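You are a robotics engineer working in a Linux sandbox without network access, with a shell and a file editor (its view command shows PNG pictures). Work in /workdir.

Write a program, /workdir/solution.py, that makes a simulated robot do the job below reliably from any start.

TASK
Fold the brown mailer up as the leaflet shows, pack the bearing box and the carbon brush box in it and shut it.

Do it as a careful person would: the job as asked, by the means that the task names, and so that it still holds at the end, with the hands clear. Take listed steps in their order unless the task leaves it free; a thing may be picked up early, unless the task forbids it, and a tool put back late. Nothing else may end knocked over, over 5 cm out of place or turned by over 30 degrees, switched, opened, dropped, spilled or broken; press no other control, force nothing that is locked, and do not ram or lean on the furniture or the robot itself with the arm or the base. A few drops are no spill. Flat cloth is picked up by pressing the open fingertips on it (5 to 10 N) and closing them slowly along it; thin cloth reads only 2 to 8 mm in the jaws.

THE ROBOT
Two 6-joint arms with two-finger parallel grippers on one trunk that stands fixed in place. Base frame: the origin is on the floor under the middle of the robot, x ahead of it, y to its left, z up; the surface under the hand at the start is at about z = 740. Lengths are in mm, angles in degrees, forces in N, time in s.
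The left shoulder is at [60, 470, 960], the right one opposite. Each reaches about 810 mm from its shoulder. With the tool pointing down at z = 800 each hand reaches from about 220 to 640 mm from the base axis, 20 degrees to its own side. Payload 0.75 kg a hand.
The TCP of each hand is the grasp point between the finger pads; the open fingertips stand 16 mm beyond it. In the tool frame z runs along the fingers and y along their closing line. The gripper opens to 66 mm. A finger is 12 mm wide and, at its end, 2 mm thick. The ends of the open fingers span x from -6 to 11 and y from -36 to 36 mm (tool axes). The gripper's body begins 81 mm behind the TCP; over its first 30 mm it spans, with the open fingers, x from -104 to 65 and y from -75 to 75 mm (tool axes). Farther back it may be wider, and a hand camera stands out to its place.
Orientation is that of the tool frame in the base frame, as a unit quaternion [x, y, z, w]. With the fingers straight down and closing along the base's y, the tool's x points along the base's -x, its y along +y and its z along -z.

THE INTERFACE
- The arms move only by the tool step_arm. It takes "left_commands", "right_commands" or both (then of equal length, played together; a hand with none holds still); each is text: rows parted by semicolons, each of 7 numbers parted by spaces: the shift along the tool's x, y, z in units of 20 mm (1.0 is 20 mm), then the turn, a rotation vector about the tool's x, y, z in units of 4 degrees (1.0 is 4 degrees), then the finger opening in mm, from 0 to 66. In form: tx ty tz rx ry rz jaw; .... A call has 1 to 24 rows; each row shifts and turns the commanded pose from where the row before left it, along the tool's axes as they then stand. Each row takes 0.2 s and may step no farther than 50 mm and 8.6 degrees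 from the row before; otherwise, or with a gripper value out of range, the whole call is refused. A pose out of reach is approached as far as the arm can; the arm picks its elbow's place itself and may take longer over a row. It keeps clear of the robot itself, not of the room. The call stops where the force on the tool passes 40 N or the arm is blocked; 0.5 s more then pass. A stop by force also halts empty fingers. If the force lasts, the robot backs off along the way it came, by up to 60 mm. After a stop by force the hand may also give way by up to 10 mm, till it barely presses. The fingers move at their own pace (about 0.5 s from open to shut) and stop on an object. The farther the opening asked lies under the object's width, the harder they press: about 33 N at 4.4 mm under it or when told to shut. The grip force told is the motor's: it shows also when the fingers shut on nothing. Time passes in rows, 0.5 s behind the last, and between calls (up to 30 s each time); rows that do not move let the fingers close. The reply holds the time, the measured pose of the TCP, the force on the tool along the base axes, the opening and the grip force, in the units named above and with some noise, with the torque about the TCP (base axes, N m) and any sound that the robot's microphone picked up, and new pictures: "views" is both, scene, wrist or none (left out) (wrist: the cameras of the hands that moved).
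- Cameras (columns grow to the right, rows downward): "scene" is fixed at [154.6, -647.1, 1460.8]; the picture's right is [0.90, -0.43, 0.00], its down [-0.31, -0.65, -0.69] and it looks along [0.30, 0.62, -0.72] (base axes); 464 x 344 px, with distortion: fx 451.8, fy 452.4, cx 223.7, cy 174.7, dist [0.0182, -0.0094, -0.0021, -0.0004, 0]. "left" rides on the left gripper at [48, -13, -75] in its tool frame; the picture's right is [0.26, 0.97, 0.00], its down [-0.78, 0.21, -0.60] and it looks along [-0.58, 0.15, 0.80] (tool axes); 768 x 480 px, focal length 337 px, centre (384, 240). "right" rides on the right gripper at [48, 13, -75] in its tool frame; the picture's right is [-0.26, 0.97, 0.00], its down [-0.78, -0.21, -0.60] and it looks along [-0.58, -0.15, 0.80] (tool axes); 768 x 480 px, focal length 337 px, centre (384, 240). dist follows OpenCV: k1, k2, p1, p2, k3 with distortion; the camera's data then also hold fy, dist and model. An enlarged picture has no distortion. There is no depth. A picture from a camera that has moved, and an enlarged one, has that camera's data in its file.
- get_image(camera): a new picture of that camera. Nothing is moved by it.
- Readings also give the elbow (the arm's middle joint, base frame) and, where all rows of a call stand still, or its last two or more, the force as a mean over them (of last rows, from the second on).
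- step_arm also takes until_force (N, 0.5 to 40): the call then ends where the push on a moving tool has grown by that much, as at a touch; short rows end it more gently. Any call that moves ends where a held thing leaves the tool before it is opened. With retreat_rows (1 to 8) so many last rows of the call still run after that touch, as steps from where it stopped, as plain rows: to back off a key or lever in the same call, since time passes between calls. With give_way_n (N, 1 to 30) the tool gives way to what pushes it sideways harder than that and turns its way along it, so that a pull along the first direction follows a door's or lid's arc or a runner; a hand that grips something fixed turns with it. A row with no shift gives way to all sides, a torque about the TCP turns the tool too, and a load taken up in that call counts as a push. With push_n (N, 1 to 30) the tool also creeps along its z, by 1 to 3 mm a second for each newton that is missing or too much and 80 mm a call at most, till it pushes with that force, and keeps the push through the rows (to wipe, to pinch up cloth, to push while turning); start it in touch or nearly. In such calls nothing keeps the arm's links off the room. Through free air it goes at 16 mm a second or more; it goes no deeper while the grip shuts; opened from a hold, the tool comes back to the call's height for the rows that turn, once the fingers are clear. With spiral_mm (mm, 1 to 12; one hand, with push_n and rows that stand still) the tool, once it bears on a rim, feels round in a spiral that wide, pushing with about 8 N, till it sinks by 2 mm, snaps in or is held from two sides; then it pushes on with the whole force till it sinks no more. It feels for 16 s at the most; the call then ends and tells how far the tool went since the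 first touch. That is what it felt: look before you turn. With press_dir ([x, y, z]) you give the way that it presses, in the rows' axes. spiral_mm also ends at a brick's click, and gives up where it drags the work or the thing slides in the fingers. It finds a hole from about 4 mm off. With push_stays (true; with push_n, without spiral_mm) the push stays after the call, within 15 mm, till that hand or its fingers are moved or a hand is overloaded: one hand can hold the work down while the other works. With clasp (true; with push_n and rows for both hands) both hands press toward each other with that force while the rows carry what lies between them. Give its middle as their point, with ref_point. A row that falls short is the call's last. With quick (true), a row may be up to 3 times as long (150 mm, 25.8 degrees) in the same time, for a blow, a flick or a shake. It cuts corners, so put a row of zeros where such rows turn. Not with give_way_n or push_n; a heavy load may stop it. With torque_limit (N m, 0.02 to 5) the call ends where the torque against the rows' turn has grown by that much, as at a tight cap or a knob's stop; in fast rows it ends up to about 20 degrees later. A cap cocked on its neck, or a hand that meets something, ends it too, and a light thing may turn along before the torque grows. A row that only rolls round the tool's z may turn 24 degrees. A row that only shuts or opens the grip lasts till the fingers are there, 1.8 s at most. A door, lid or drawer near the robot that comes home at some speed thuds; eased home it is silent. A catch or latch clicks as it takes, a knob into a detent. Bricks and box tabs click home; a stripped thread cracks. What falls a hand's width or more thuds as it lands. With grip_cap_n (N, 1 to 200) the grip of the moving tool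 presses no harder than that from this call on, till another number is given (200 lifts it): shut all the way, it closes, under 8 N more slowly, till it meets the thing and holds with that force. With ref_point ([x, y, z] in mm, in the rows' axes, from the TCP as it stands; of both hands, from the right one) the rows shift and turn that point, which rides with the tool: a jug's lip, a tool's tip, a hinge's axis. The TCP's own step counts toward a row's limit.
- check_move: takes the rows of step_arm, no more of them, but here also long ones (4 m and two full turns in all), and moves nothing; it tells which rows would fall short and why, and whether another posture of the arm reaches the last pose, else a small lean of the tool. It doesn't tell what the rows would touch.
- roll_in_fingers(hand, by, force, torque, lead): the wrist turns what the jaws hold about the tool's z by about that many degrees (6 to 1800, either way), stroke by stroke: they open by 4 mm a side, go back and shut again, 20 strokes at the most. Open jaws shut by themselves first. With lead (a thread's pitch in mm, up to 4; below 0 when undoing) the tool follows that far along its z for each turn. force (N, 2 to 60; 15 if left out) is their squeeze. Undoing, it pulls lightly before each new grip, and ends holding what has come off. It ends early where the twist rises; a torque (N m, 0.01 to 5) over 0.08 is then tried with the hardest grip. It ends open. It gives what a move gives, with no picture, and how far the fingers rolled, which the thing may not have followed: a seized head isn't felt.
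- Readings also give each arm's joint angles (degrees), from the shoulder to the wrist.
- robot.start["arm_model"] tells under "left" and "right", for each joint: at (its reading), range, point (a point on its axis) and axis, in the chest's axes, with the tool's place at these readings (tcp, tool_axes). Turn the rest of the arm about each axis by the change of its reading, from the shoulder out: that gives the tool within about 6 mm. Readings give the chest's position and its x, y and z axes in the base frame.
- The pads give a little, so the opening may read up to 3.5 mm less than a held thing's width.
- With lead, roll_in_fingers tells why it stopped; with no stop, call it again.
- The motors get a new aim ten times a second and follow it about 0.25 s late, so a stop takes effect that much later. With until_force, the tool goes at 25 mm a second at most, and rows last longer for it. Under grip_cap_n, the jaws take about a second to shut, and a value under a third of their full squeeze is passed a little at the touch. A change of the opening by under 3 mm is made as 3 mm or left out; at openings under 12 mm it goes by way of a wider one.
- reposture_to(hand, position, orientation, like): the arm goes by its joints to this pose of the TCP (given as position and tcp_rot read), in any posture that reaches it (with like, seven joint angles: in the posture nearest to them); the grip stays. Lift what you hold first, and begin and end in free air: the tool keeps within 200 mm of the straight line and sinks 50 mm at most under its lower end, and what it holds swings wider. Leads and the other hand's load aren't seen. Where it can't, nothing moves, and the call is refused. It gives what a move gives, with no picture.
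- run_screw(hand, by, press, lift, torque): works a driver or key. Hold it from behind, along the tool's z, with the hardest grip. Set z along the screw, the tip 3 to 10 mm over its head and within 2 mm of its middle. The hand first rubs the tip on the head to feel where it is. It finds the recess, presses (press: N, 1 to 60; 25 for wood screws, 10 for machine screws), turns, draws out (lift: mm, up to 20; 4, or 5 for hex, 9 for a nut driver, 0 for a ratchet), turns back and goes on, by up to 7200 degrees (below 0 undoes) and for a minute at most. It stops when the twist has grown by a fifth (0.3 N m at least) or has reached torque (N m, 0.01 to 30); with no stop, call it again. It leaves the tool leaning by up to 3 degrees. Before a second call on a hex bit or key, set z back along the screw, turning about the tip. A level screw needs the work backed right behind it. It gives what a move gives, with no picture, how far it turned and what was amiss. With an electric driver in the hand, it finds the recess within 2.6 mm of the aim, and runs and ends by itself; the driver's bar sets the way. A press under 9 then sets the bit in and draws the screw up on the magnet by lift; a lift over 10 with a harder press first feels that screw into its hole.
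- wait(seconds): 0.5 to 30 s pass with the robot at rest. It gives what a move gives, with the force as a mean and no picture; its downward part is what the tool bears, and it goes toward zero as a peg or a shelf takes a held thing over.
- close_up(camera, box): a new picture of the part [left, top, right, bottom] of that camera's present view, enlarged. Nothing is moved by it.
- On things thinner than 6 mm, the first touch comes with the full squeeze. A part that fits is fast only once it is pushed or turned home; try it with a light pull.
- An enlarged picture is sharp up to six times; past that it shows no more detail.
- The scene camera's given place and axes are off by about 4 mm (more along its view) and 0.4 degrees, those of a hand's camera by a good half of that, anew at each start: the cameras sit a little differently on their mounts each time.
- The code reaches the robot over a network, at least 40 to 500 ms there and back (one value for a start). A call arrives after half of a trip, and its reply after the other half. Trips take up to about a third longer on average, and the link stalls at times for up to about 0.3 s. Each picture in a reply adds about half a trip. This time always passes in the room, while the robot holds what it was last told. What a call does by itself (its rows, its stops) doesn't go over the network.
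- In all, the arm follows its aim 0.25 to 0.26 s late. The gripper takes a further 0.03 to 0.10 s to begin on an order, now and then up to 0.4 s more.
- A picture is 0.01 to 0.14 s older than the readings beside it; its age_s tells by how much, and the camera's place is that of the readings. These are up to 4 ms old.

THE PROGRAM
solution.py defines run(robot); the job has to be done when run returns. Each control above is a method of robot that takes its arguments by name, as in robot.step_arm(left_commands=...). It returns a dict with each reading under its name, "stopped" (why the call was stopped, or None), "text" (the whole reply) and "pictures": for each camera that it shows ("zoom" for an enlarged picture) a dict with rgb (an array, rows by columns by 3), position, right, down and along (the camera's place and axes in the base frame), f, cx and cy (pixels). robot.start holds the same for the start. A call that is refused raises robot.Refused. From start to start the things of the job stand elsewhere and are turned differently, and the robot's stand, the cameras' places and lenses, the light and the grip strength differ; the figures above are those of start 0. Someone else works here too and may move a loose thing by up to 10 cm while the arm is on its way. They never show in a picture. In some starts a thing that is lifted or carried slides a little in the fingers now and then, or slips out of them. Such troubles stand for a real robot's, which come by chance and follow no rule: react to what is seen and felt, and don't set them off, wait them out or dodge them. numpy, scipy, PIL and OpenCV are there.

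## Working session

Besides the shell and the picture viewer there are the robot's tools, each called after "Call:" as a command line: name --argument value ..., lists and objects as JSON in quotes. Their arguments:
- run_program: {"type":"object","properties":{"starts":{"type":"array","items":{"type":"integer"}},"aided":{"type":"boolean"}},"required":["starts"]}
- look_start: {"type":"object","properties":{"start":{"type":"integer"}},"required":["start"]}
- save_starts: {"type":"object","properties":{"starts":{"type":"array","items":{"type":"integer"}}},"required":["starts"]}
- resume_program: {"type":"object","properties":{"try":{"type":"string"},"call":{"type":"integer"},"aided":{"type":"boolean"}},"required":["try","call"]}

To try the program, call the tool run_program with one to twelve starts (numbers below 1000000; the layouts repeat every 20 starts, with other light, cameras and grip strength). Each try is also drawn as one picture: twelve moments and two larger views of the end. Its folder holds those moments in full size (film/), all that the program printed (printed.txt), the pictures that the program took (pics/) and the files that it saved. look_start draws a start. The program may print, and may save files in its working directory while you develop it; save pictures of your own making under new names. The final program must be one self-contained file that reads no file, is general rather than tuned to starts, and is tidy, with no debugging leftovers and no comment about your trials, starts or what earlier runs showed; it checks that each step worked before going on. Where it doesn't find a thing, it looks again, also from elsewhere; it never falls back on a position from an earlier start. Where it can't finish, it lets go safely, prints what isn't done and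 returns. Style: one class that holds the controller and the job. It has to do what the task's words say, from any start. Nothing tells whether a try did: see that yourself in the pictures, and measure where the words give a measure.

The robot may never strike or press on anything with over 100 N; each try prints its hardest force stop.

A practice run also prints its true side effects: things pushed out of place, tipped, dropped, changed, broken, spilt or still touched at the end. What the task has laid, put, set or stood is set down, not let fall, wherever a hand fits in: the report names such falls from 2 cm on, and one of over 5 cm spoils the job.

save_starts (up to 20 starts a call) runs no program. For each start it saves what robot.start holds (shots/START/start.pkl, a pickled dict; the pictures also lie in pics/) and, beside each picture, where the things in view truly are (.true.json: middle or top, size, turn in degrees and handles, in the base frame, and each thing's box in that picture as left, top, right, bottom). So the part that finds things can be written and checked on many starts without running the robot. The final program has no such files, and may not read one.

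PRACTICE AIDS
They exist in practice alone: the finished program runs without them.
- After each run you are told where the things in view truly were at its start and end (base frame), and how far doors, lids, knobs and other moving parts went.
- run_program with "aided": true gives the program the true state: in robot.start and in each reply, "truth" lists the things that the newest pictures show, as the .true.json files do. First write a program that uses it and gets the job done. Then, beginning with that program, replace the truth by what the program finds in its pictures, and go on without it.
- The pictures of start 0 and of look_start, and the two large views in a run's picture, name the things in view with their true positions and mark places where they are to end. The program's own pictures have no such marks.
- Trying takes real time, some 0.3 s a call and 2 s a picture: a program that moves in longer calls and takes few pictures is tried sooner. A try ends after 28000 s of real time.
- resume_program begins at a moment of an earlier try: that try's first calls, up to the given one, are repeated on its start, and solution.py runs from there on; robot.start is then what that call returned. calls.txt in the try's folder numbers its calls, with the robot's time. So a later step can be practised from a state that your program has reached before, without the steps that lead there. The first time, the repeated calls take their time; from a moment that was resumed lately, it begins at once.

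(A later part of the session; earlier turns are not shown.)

View /workdir/view/m.png

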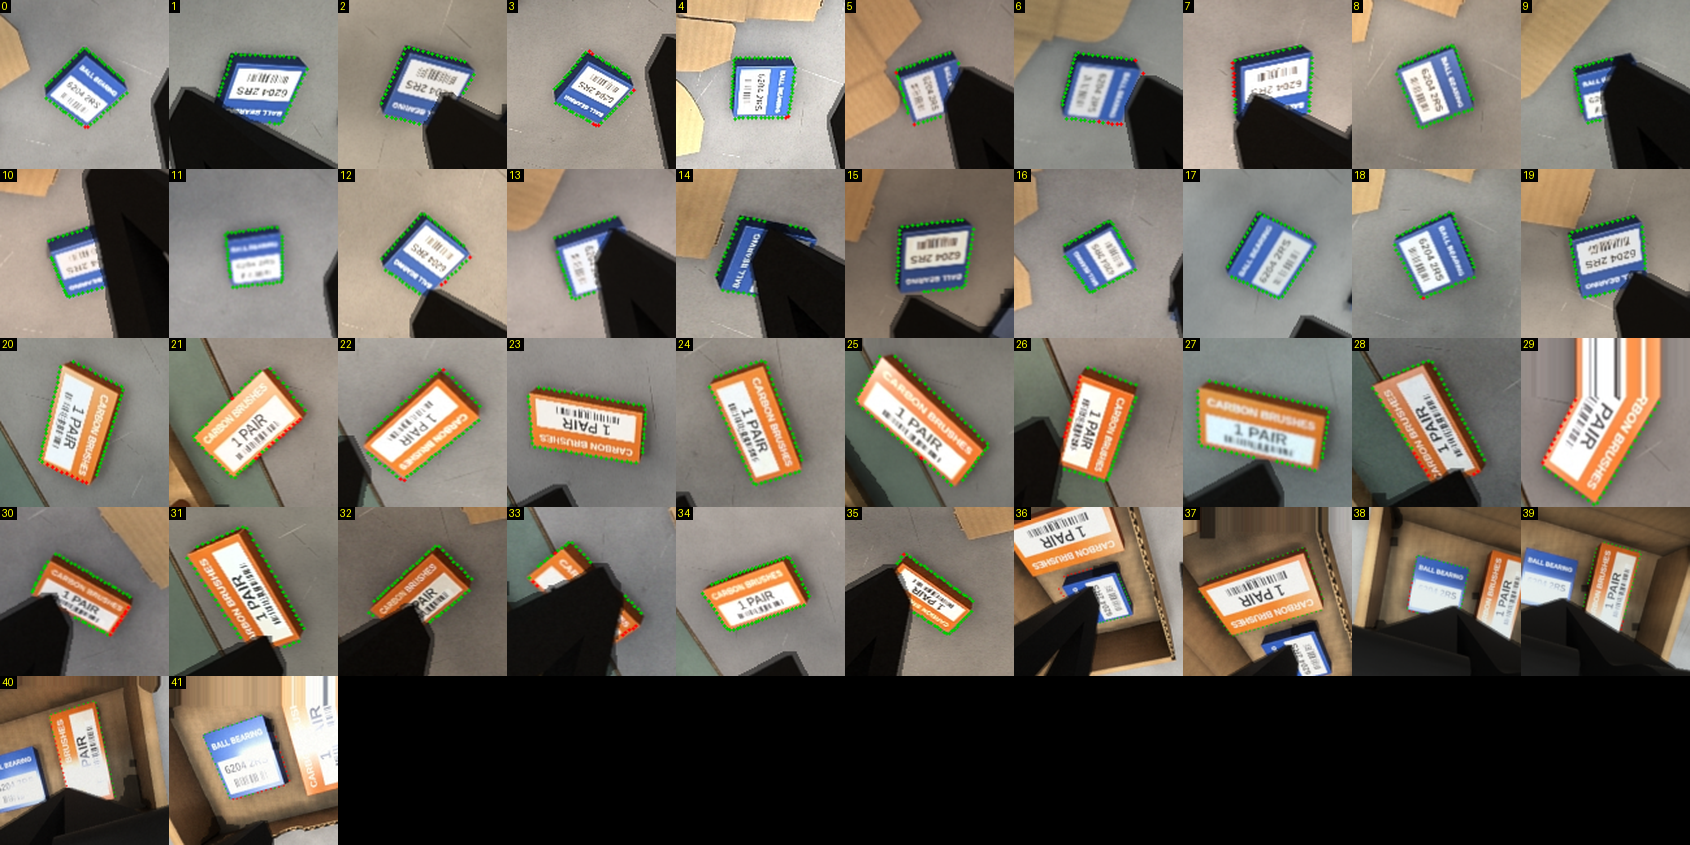

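```bash
cd /workdir; ls; ls src dev tools; wc -l src/* dev/*.py tools/*.py; cat src/1_head.py
```

```text
dev
pics
runs
shots
solution.py
src
start0
tools
view
dev:
__pycache__
base.py
calib.py
core.py
dbg.py
exp.py
flat.py
job.py
job_063.py
model.py

src:
1_head.py
2_see.py

tools:
a1.py
a2.py
cal1.py
cal2.py
cal3.py
dry.py
env.py
force.py
geo.py
grip.py
kp.py
lag.py
lag2.py
log.py
mont.py
pv.py
rect.py
top.py
v.py
   256 src/1_head.py
   156 src/2_see.py
    84 dev/base.py
    38 dev/calib.py
   333 dev/core.py
    66 dev/dbg.py
    13 dev/exp.py
    65 dev/flat.py
   465 dev/job.py
   465 dev/job_063.py
    62 dev/model.py
    14 tools/a1.py
    21 tools/a2.py
    27 tools/cal1.py
    35 tools/cal2.py
    29 tools/cal3.py
    22 tools/dry.py
    11 tools/env.py
    16 tools/force.py
   139 tools/geo.py
    33 tools/grip.py
    32 tools/kp.py
    24 tools/lag.py
    24 tools/lag2.py
    16 tools/log.py
    17 tools/mont.py
    22 tools/pv.py
    28 tools/rect.py
    12 tools/top.py
     8 tools/v.py
  2533 total
"""Folds the brown mailer, packs the bearing box and the carbon brush box in it and shuts it.

Lengths are in mm, angles in degrees, forces in N. The mailer's frame has its origin under the middle of its floor,
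X along its long side and Y toward its lid. Moves at the mailer are written for the right hand and mirrored for the left.
"""
import re

import cv2
import numpy as np
from scipy import ndimage

HANDS = ("left", "right")
OTHER = dict(left="right", right="left")
SIDE = dict(left=-1, right=1)
EX, EY, EZ = np.eye(3)
NO_FORCE = np.zeros(3)
TABLE = 740.0
# The edge of the robot's own stand (x and z).
STAND = 178.0, 833.0


class Failed(Exception):
    """A move did not go as meant; it may be tried again."""


class Slipped(Failed):
    """The fingers lost what they held."""


class Unfinished(Exception):
    """A step of the job could not be done."""


# -------------------------------------------------------------------- geometry

def vec(*values):
    return np.array(values, float)


def unit(v):
    return np.asarray(v, float) / np.linalg.norm(v)


def cos_sin(degrees):
    return np.cos(np.radians(degrees)), np.sin(np.radians(degrees))


def wrap(degrees):
    return (degrees + 180) % 360 - 180


def angle_from(a, b, axis):
    return np.degrees(np.arctan2(np.cross(a, b) @ axis, a @ b))


def turn(degrees):
    """Rotation matrix of a rotation vector."""
    return cv2.Rodrigues(np.radians(np.asarray(degrees, float)))[0]


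def turn_of(R):
    """Rotation vector of a rotation matrix."""
    if np.trace(R) > 2.9:
        w = vec(R[2, 1] - R[1, 2], R[0, 2] - R[2, 0], R[1, 0] - R[0, 1]) / 2
        s = np.linalg.norm(w)
        return np.degrees(w * (np.arcsin(s) / s if s > 1e-9 else 1))
    return np.degrees(cv2.Rodrigues(np.ascontiguousarray(R))[0].ravel())


def square(M):
    u, _, v = np.linalg.svd(np.asarray(M, float))
    return u @ v


def from_quaternion(q):
    q = unit(q) * (1 if q[3] >= 0 else -1)
    s = np.linalg.norm(q[:3])
    return turn(q[:3] / max(s, 1e-12) * np.degrees(2 * np.arctan2(s, q[3])))


def to_quaternion(R):
    w = np.radians(turn_of(R))
    a = np.linalg.norm(w)
    return np.r_[w / max(a, 1e-12) * np.sin(a / 2), np.cos(a / 2)]


def frame(R=np.eye(3), p=(0, 0, 0)):
    T = np.eye(4)
    T[:3, :3], T[:3, 3] = R, p
    return T


def on_bench(x, y, yaw):
    return frame(turn(EZ * yaw), (x, y, TABLE))


def nudge(x):
    """Frame of a shift x[:3] and a turn x[3:6]."""
    return frame(turn(x[3:6]), x[:3])


def offset_of(T):
    return np.r_[T[:3, 3], turn_of(T[:3, :3])]


def inverse(T):
    return frame(T[:3, :3].T, -T[:3, :3].T @ T[:3, 3])


def apply(T, points):
    return np.asarray(points, float) @ T[:3, :3].T + T[:3, 3]


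def about(axis, point, degrees):
    R = turn(axis * degrees)
    return frame(R, point - R @ point)


def blend(A, B, f):
    return frame(A[:3, :3] @ turn(f * turn_of(A[:3, :3].T @ B[:3, :3])), A[:3, 3] + f * (B[:3, 3] - A[:3, 3]))


def near(A, B, mm, degrees):
    gap = offset_of(inverse(A) @ B)
    return np.linalg.norm(gap[:3] / mm) < 1 and np.linalg.norm(gap[3:]) < degrees


def heading(azimuth, tilt):
    """Direction that leans by tilt from straight down toward azimuth."""
    (c, s), (down, out) = cos_sin(azimuth), cos_sin(tilt)
    return vec(out * c, out * s, -down)


def lean(azimuth, tilt):
    """Way of the fingers when the wrist lies toward azimuth from their tips, tilt from straight above."""
    return heading(azimuth + 180, tilt)


def aim(z, x):
    """Axes with z as given and x as near as can be to the one given."""
    y = unit(np.cross(z, x))
    return np.stack([np.cross(y, unit(z)), y, unit(z)], 1)


def keys_from(keys, start):
    """The rows from where their first number passes start, led by a row for that place."""
    first = [np.interp(start, [key[0] for key in keys], column) for column in zip(*keys)]
    return [(start, *first[1:])] + [key for key in keys if key[0] > start + 3]


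# -------------------------------------------------------------------- the gripper and the arms

JOINTS = [0, 1, 3, 4, 5, 6]
TIP = vec(5, 0, 16)
WRIST = vec(0, 0, -184)
# The gripper as blocks in the tool's frame (x, y and z from and to): fingers, rail, two cameras and wrist.
BLOCKS = np.array([(-8, 16, -40, 40, -10, 16), (-27, 29, -60, 60, -72, -10), (-30, 30, -75, 75, -103, -72),
                   (38, 65, -28, 28, -98, -68), (-118, -30, -21, 21, -140, -90), (-35, 35, -38, 38, -215, -103)], float)
SHELL = np.array([(x, y, z) for b in BLOCKS
                  for x in np.linspace(*b[:2], 3) for y in np.linspace(*b[2:4], 4) for z in np.linspace(*b[4:], 3)])
BODY = SHELL[72:180]
MOUNT = {hand: frame(aim([-0.5777, -0.1548 * s, 0.8014], [-0.2588 * s, 0.9659, 0]), [47.6, 12.8 * s, -74.5])
         for hand, s in SIDE.items()}
# Spread of an arm's errors: joint zeros, foot, camera mount, length of upper arm and forearm.
ARM_SPREAD = np.r_[1.5, 1.0, 1.0, 3, 3, 3, 4, 4, 4, 0.5, 0.5, 0.5, 3, 3, 3, 0.25, 0.25, 0.25, 1.5, 1.5]
# How far each joint sags and how far its friction holds it back: unloaded, and for each N m of load.
SAG = np.array([[0, 0.135, 0, 0, 0, -0.1], [0, 0.136, 0.074, 0.54, 0.26, 3.7]])
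FRICTION = np.array([[0.19, 0.546, 0.46, 0.2, 0.23, 0.23], [0, 0.066, 0, 0, 0.08, 0]])
# Stiffness of the joints, N m a degree.
STIFFNESS = np.radians([130.0, 265.0, 250.0, 60.0, 115.0, 30.0])


# -------------------------------------------------------------------- the things

BOARD = 3.0
# The right half of the blank: for each panel the one it hangs on, a point of its crease, the way it lies from there,
# and its outline.
HALF_BLANK = {
    "floor": (None, (0, 0), (0, 0), [(93.2, -56.5), (93.2, 56.5)]),
    "front": ("floor", (0, -56.5), (0, -1), [(2, -100.7), (7.6, -103.8), (10.8, -111.4), (90, -111.4), (90, -56.5)]),
    "back": ("floor", (0, 56.5), (0, 1), [(90, 56.5), (90, 111.7)]),
    "lid": ("back", (0, 111.7), (0, 1), [(82, 111.7), (82, 221.1)]),
    "tuck": ("lid", (0, 221.1), (0, 1), [(77.3, 221.1), (77.3, 247.5), (75.6, 256), (70.8, 263), (63.7, 267.8), (55.3, 269.8)]),
    "wing": ("lid", (82, 0), (1, 0), [(82, 114.3), (89, 115.3), (96, 118.5), (104, 125.5), (114, 137), (127.5, 160.5),
                                      (127.5, 198), (82, 214.5)]),
    "front ear": ("front", (90, 0), (1, 0), [(90, -109), (116.5, -107.5), (142, -93.5), (142, -63.5), (138, -59.6), (90, -59.6)]),
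    "back ear": ("back", (90, 0), (1, 0), [(90, 59.6), (138, 59.6), (142, 63.5), (142, 93.5), (116.5, 107.5), (90, 109)]),
    "outer": ("floor", (93.2, 0), (1, 0), [(93.2, -57.7), (148.3, -57.7), (148.3, 57.7), (93.2, 57.7)]),
    "top": ("outer", (148.3, 0), (1, 0), [(148.3, -54), (155.1, -53.6), (155.1, 53.6), (148.3, 54)]),
    "inner": ("top", (155.1, 0), (1, 0), [(155.1, -53.6), (207.4, -50.7), (207.4, -41), (210.2, -40), (210.2, -20), (207.4, -19),
                                          (207.4, 19), (210.2, 20), (210.2, 40), (207.4, 41), (207.4, 50.7), (155.1, 53.6)]),
}


def blank_panels():
    """All panels by name, each after the one it hangs on: (parent, point of the crease, its axis, outline)."""
    panels = {}
    for name, (parent, point, way, outline) in HALF_BLANK.items():
        right = np.array([(x, y, 0.63 * BOARD) for x, y in outline])
        left = (right * (-1, 1, 1))[::-1]
        if not way[0]:
            panels[name] = parent, vec(*point, BOARD / 2), np.cross((*way, 0), EZ), np.r_[right, left]
            continue
        for hand, corners in zip(HANDS, (left, right)):
            panels[f"{hand} {name}"] = (parent if parent in panels else f"{hand} {parent}",
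                                        vec(SIDE[hand] * point[0], 0, BOARD / 2), -SIDE[hand] * EY, corners)
    return panels


def make_shape(panels, thickness, colour):
    """A thing of hinged slabs, with its corners, points along its edges and points all over it, each led by its slab's number."""
    names, corners, edges, spots = list(panels), [], [], []
    carries = np.eye(len(names))
    for k, (parent, _, _, outline) in enumerate(panels.values()):
        if parent:
            carries[k] += carries[names.index(parent)]
        middle = outline.mean(0)
        for a, b in zip(outline, np.roll(outline, -1, 0)):
            length = np.linalg.norm(b - a)
            n = max(1, int(length / 4))
            corners.append((k, *a))
            edges += [(k, *(a + (b - a) * (i + 0.5) / n), *unit(b - a)) for i in range(n)]
            spots += [(k, *(middle + (p - middle) * f)) for p in np.linspace(a, b, int(length / 22) + 2)[1:] for f in (0.5, 1)]
    return dict(panels=panels, thickness=thickness, colour=colour, carries=carries,
                corners=np.array(corners), edges=np.array(edges), spots=np.array(spots))


def small_box(width, length, height, colour):
    outline = np.array([(x * width, y * length, height) for x, y in ((1, -1), (1, 1), (-1, 1), (-1, -1))]) / 2
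    return make_shape({"body": (None, np.zeros(3), np.zeros(3), outline)}, height, colour) | dict(size=vec(width, length, height))


MAILER = make_shape(blank_panels(), BOARD, "brown")
# For each small box its shape, the hand on whose side it lies and its place on the mailer's floor.
GOODS = {"bearing box": (small_box(52, 52, 18, "blue"), "left", (-27, 3)),
         "carbon brush box": (small_box(42, 85, 17, "orange"), "right", (34, 4))}


def fold(angles, shape=MAILER):
    """For each panel, the frame that takes it from the flat blank to where these angles of the creases put it."""
    frames = {}
    for name, (parent, point, axis, _) in shape["panels"].items():
        frames[name] = frames[parent] @ about(axis, point, angles.get(name, 0.0)) if parent else np.eye(4)
    return frames


def placed(frames, rows):
    """The points in rows, each moved by the frame whose number leads its row."""
    T = np.array(list(frames))[rows[:, 0].astype(int)]
    return np.einsum("nij,nj->ni", T[:, :3, :3], rows[:, 1:4]) + T[:, :3, 3]


def surface(angles):
    return placed(fold(angles).values(), MAILER["spots"])
```

```bash
cd /workdir; cat src/2_see.py
```

```text
# -------------------------------------------------------------------- pictures

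def project(view, points):
    d = (np.asarray(points, float) - view["eye"][:3, 3]) @ view["eye"][:3, :3]
    z = np.maximum(d[..., 2], 15.0)
    x, y = d[..., 0] / z, d[..., 1] / z
    if view.get("dist") is not None and len(view["dist"]) == 5:
        k1, k2, p1, p2, k3 = view["dist"]
        r = np.minimum(x * x + y * y, 2.0)
        s = 1 + r * (k1 + r * (k2 + r * k3))
        x, y = x * s + 2 * p1 * x * y + p2 * (r + 2 * x * x), y * s + p1 * (r + 2 * y * y) + 2 * p2 * x * y
    return np.stack([view["cx"] + view["f"] * x, view["cy"] + view.get("fy", view["f"]) * y], -1)


def sample(image, uv, outside=0.0):
    return ndimage.map_coordinates(image, [uv[..., 1], uv[..., 0]], order=1, cval=outside)


def bench_grid(step, height=0):
    """Points all over the part of the bench that the hands can reach."""
    return np.stack(np.meshgrid(np.arange(210, 621, step), np.arange(-560, 561, step), TABLE + height, indexing="ij"), -1)[:, :, 0]


def bench_colour(views):
    """Colour of the grey bench in one camera's pictures: the cooler of the two that make up the middle of the bench."""
    points = bench_grid(6).reshape(-1, 3)
    points = points[np.abs(points[:, 1]) < 270]
    colours = np.concatenate([np.stack([sample(view["rgb"][..., k], project(view, points)) for k in range(3)], 1) for view in views])
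    colours = colours[colours.max(1) > 0.45 * np.percentile(colours.max(1), 95)]
    warmth = np.log((colours[:, 0] + 5) / (colours[:, 2] + 5))
    card = np.percentile(warmth, 85)
    return np.median(colours[np.abs(warmth - card + 0.47) < 0.15], 0)


def tint(view, colour):
    """Adds to the view, for that colour: how far each pixel has it, where it can't be told, and a small picture of votes."""
    if colour not in view:
        rgb = cv2.GaussianBlur(view["rgb"], (0, 0), 0.8) * (view["grey"].mean() / view["grey"]).astype(np.float32)
        red, green, blue = np.log(rgb + 6).transpose(2, 0, 1)
        light = rgb.max(2) / np.percentile(rgb[::4, ::4].max(2), 85)
        if colour == "orange":
            small = cv2.resize(np.clip(255 * (red - green), 0, 255).astype(np.uint8), None, fx=0.25, fy=0.25)
            paint = (red - green - cv2.resize(cv2.medianBlur(small, 61), red.shape[::-1]) / 255 - 0.05) / 0.28
        else:
            paint = (red - blue - 0.06) / 0.42 if colour == "brown" else (blue - red - 0.1) / 0.55
        paint = np.clip(paint, 0, 1).astype(np.float32)
        dark = (light < 0.2) | (light < 0.42) & (np.abs(red - blue) < 0.4)
        dark = cv2.morphologyEx(dark.astype(np.uint8), cv2.MORPH_OPEN, np.ones((5, 5)))
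        votes = np.where(dark, 0, 2 * paint - 1).astype(np.float32)
        view[colour] = dict(paint=paint, hidden=cv2.dilate(dark, np.ones((7, 7))).astype(np.float32),
                            votes=cv2.resize(votes, None, fx=0.25, fy=0.25, interpolation=cv2.INTER_AREA))
    return view[colour]


def shadow(view, shape, frames, scale):
    """Mask of where the thing shows in the picture, at that scale."""
    mask = np.zeros(np.round(np.array(view["rgb"].shape[:2]) * scale).astype(int), np.uint8)
    slabs = shape["corners"][:, 0].astype(int)
    middle, half = placed(frames, shape["corners"]), frames[slabs, :3, 2] * shape["thickness"] / 2
    corners = np.round(((project(view, np.r_[middle + half, middle - half]) + 0.5) * scale - 0.5) * 8).astype(np.int32)
    for face in np.split(corners, np.flatnonzero(np.diff(np.r_[slabs, slabs + len(frames)])) + 1):
        cv2.fillPoly(mask, [face], 1, shift=3)
    return mask


def contour(view, shape, frames):
    """The points of the thing's edges that stand out against the background: slab, place, pixel and outward normal."""
    slabs = shape["edges"][:, 0].astype(int)
    middle, turns = placed(frames, shape["edges"]), frames[slabs, :3, :3]
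    along = project(view, middle + np.einsum("nij,nj->ni", turns, shape["edges"][:, 4:])) - project(view, middle)
    across = along[:, ::-1] * (1, -1) / (np.linalg.norm(along, axis=1, keepdims=True) + 1e-9)
    half = turns[:, :, 2] * shape["thickness"] / 2
    half *= np.sign(((project(view, middle + half) - project(view, middle)) * across).sum(1))[:, None]
    slabs, points, normals = np.r_[slabs, slabs], np.r_[middle + half, middle - half], np.r_[across, -across]
    uv, mask, hidden = project(view, points), shadow(view, shape, frames, 2), tint(view, shape["colour"])["hidden"]
    blocked = sum(sample(mask, 2 * (uv + d * normals) + 0.5, 1) + sample(hidden, uv + (d - 2) * normals, 1) for d in (1, 4))
    return [values[blocked == 0] for values in (slabs, points, uv, normals)]


def edge_gaps(paint, uv, normals, reach):
    """How far along each normal the colour ends, and whether it clearly does."""
    steps = np.arange(-reach - 1, reach + 1.01, 0.5)
    profile = sample(paint, uv[:, None] + steps[:, None] * normals[:, None])
    fall, steps = profile[:, :-4] - profile[:, 4:], steps[2:-2]
    best = (fall * (1 - 0.4 * np.abs(steps) / reach)).argmax(1)
    peak = np.maximum(fall - 0.5 * fall[np.arange(len(uv)), best, None], 0) * (np.abs(steps - steps[best, None]) < 2.1)
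    return peak @ steps / (peak.sum(1) + 1e-9), peak.max(1, initial=0) > 0.08


def locate(shape, views, pose, spread, angles=None, pivot=None, search=True):
    """Fits a thing to pictures, first by its area and then by its edges.

    spread tells how far off the guess may be: shift and turn about the pivot, then each crease. Gives the pose, the
    angles, the share of the edges that were found in their place, and the information on the pose."""
    names = list(shape["panels"])
    pivot = pose if pivot is None else pivot
    guess = np.r_[np.zeros(6), [(angles or {}).get(name, 0.0) for name in names]]
    spread = np.r_[spread, np.zeros(len(guess) - len(spread))] + 1e-3
    x = guess.copy()

    def frames_of(x):
        return pivot @ nudge(x) @ inverse(pivot) @ pose @ np.array(list(fold(dict(zip(names, x[6:])), shape).values()))

    def score(x):
        frames = frames_of(x)
        votes = sum((tint(view, shape["colour"])["votes"] * shadow(view, shape, frames, 0.25)).sum() for view in views)
        return votes - 1.5 * np.abs((x - guess) / spread).sum()

    best = score(x)
    for part, count in ((0.5, 5), (0.5, 5), (0.25, 2), (0.12, 1), (0.12, 1), (0.06, 1)) if search else ():
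        for step in np.diag(part * spread)[spread > 2.5]:
            best, x = max([(best, x)] + [(score(x + k * step), x + k * step) for k in range(-count, count + 1) if k],
                          key=lambda found: found[0])

    hinges = np.array([(k, *point, *axis) for k, (_, point, axis, _) in enumerate(shape["panels"].values())])
    for reach in (12, 9, 6, 4, 3, 2.5) if search else (5, 4, 3, 2.5):
        frames, base = frames_of(x), pivot @ nudge(x)
        hinge_points, hinge_axes = placed(frames, hinges), np.einsum("nij,nj->ni", frames[:, :3, :3], hinges[:, 4:])
        rows, gaps, found = [], [], []
        for view in views:
            slabs, points, uv, normals = contour(view, shape, frames)
            slope = np.stack([((project(view, points + e) - uv) * normals).sum(1) for e in np.eye(3)], 1)
            swing = (np.cross(points[:, None] - hinge_points, slope[:, None]) * hinge_axes).sum(2) * shape["carries"][slabs]
            rows.append(np.c_[slope @ pivot[:3, :3], np.radians(np.c_[np.cross(points - base[:3, 3], slope) @ pivot[:3, :3], swing])])
            gap, clear = edge_gaps(view[shape["colour"]]["paint"], uv, normals, reach)
            gaps.append(gap)
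            found.append(clear)
        J, gaps, found = np.concatenate(rows), np.concatenate(gaps), np.concatenate(found)
        misses = gaps
        for _ in range(4):
            weights = found / (1 + (4 * misses / reach) ** 2)
            information = J.T @ (J * weights[:, None]) + np.diag(spread ** -2.0)
            step = np.linalg.solve(information, J.T @ (weights * gaps) + (guess - x) / spread ** 2)
            misses = gaps - J @ step
        x = x + step
    share = (found & (np.abs(misses) < 1.5)).sum() / max(len(found), 0.05 * len(shape["edges"]), 20)
    return frames_of(x)[0], dict(zip(names, x[6:])), share, information[:6, :6]


def spot(shape, view, height):
    """Finds a small box that lies at that height over the bench by its coloured rim; gives its pose, or None."""
    width, length, top = shape["size"]
    grid = bench_grid(2, height + top)
    paint = sample(tint(view, shape["colour"])["paint"], project(view, grid))
    patch = np.stack(np.mgrid[-70:71:2, -70:71:2], -1)
    found = []
    for yaw in range(0, 90 if width == length else 180, 10):
        out = (np.abs(patch @ turn(EZ * yaw)[:2, :2]) - (width / 2, length / 2)).max(2)
        zones = (np.abs(out + 1.5) < 1.6, 1), (np.abs(out - 15) < 4, -1), (out < -12, -0.4)
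        match = cv2.filter2D(paint, -1, sum(weight * zone / zone.sum() for zone, weight in zones))
        found.append((match.max(), *grid.reshape(-1, 3)[match.argmax(), :2], yaw))
    match, *place = max(found)
    pose, _, share, _ = locate(shape, [view], frame(p=EZ * height) @ on_bench(*place), [4, 4, 0, 0, 0, 6], search=False)
    return pose if match > 0.3 and share > 0.6 else None
```

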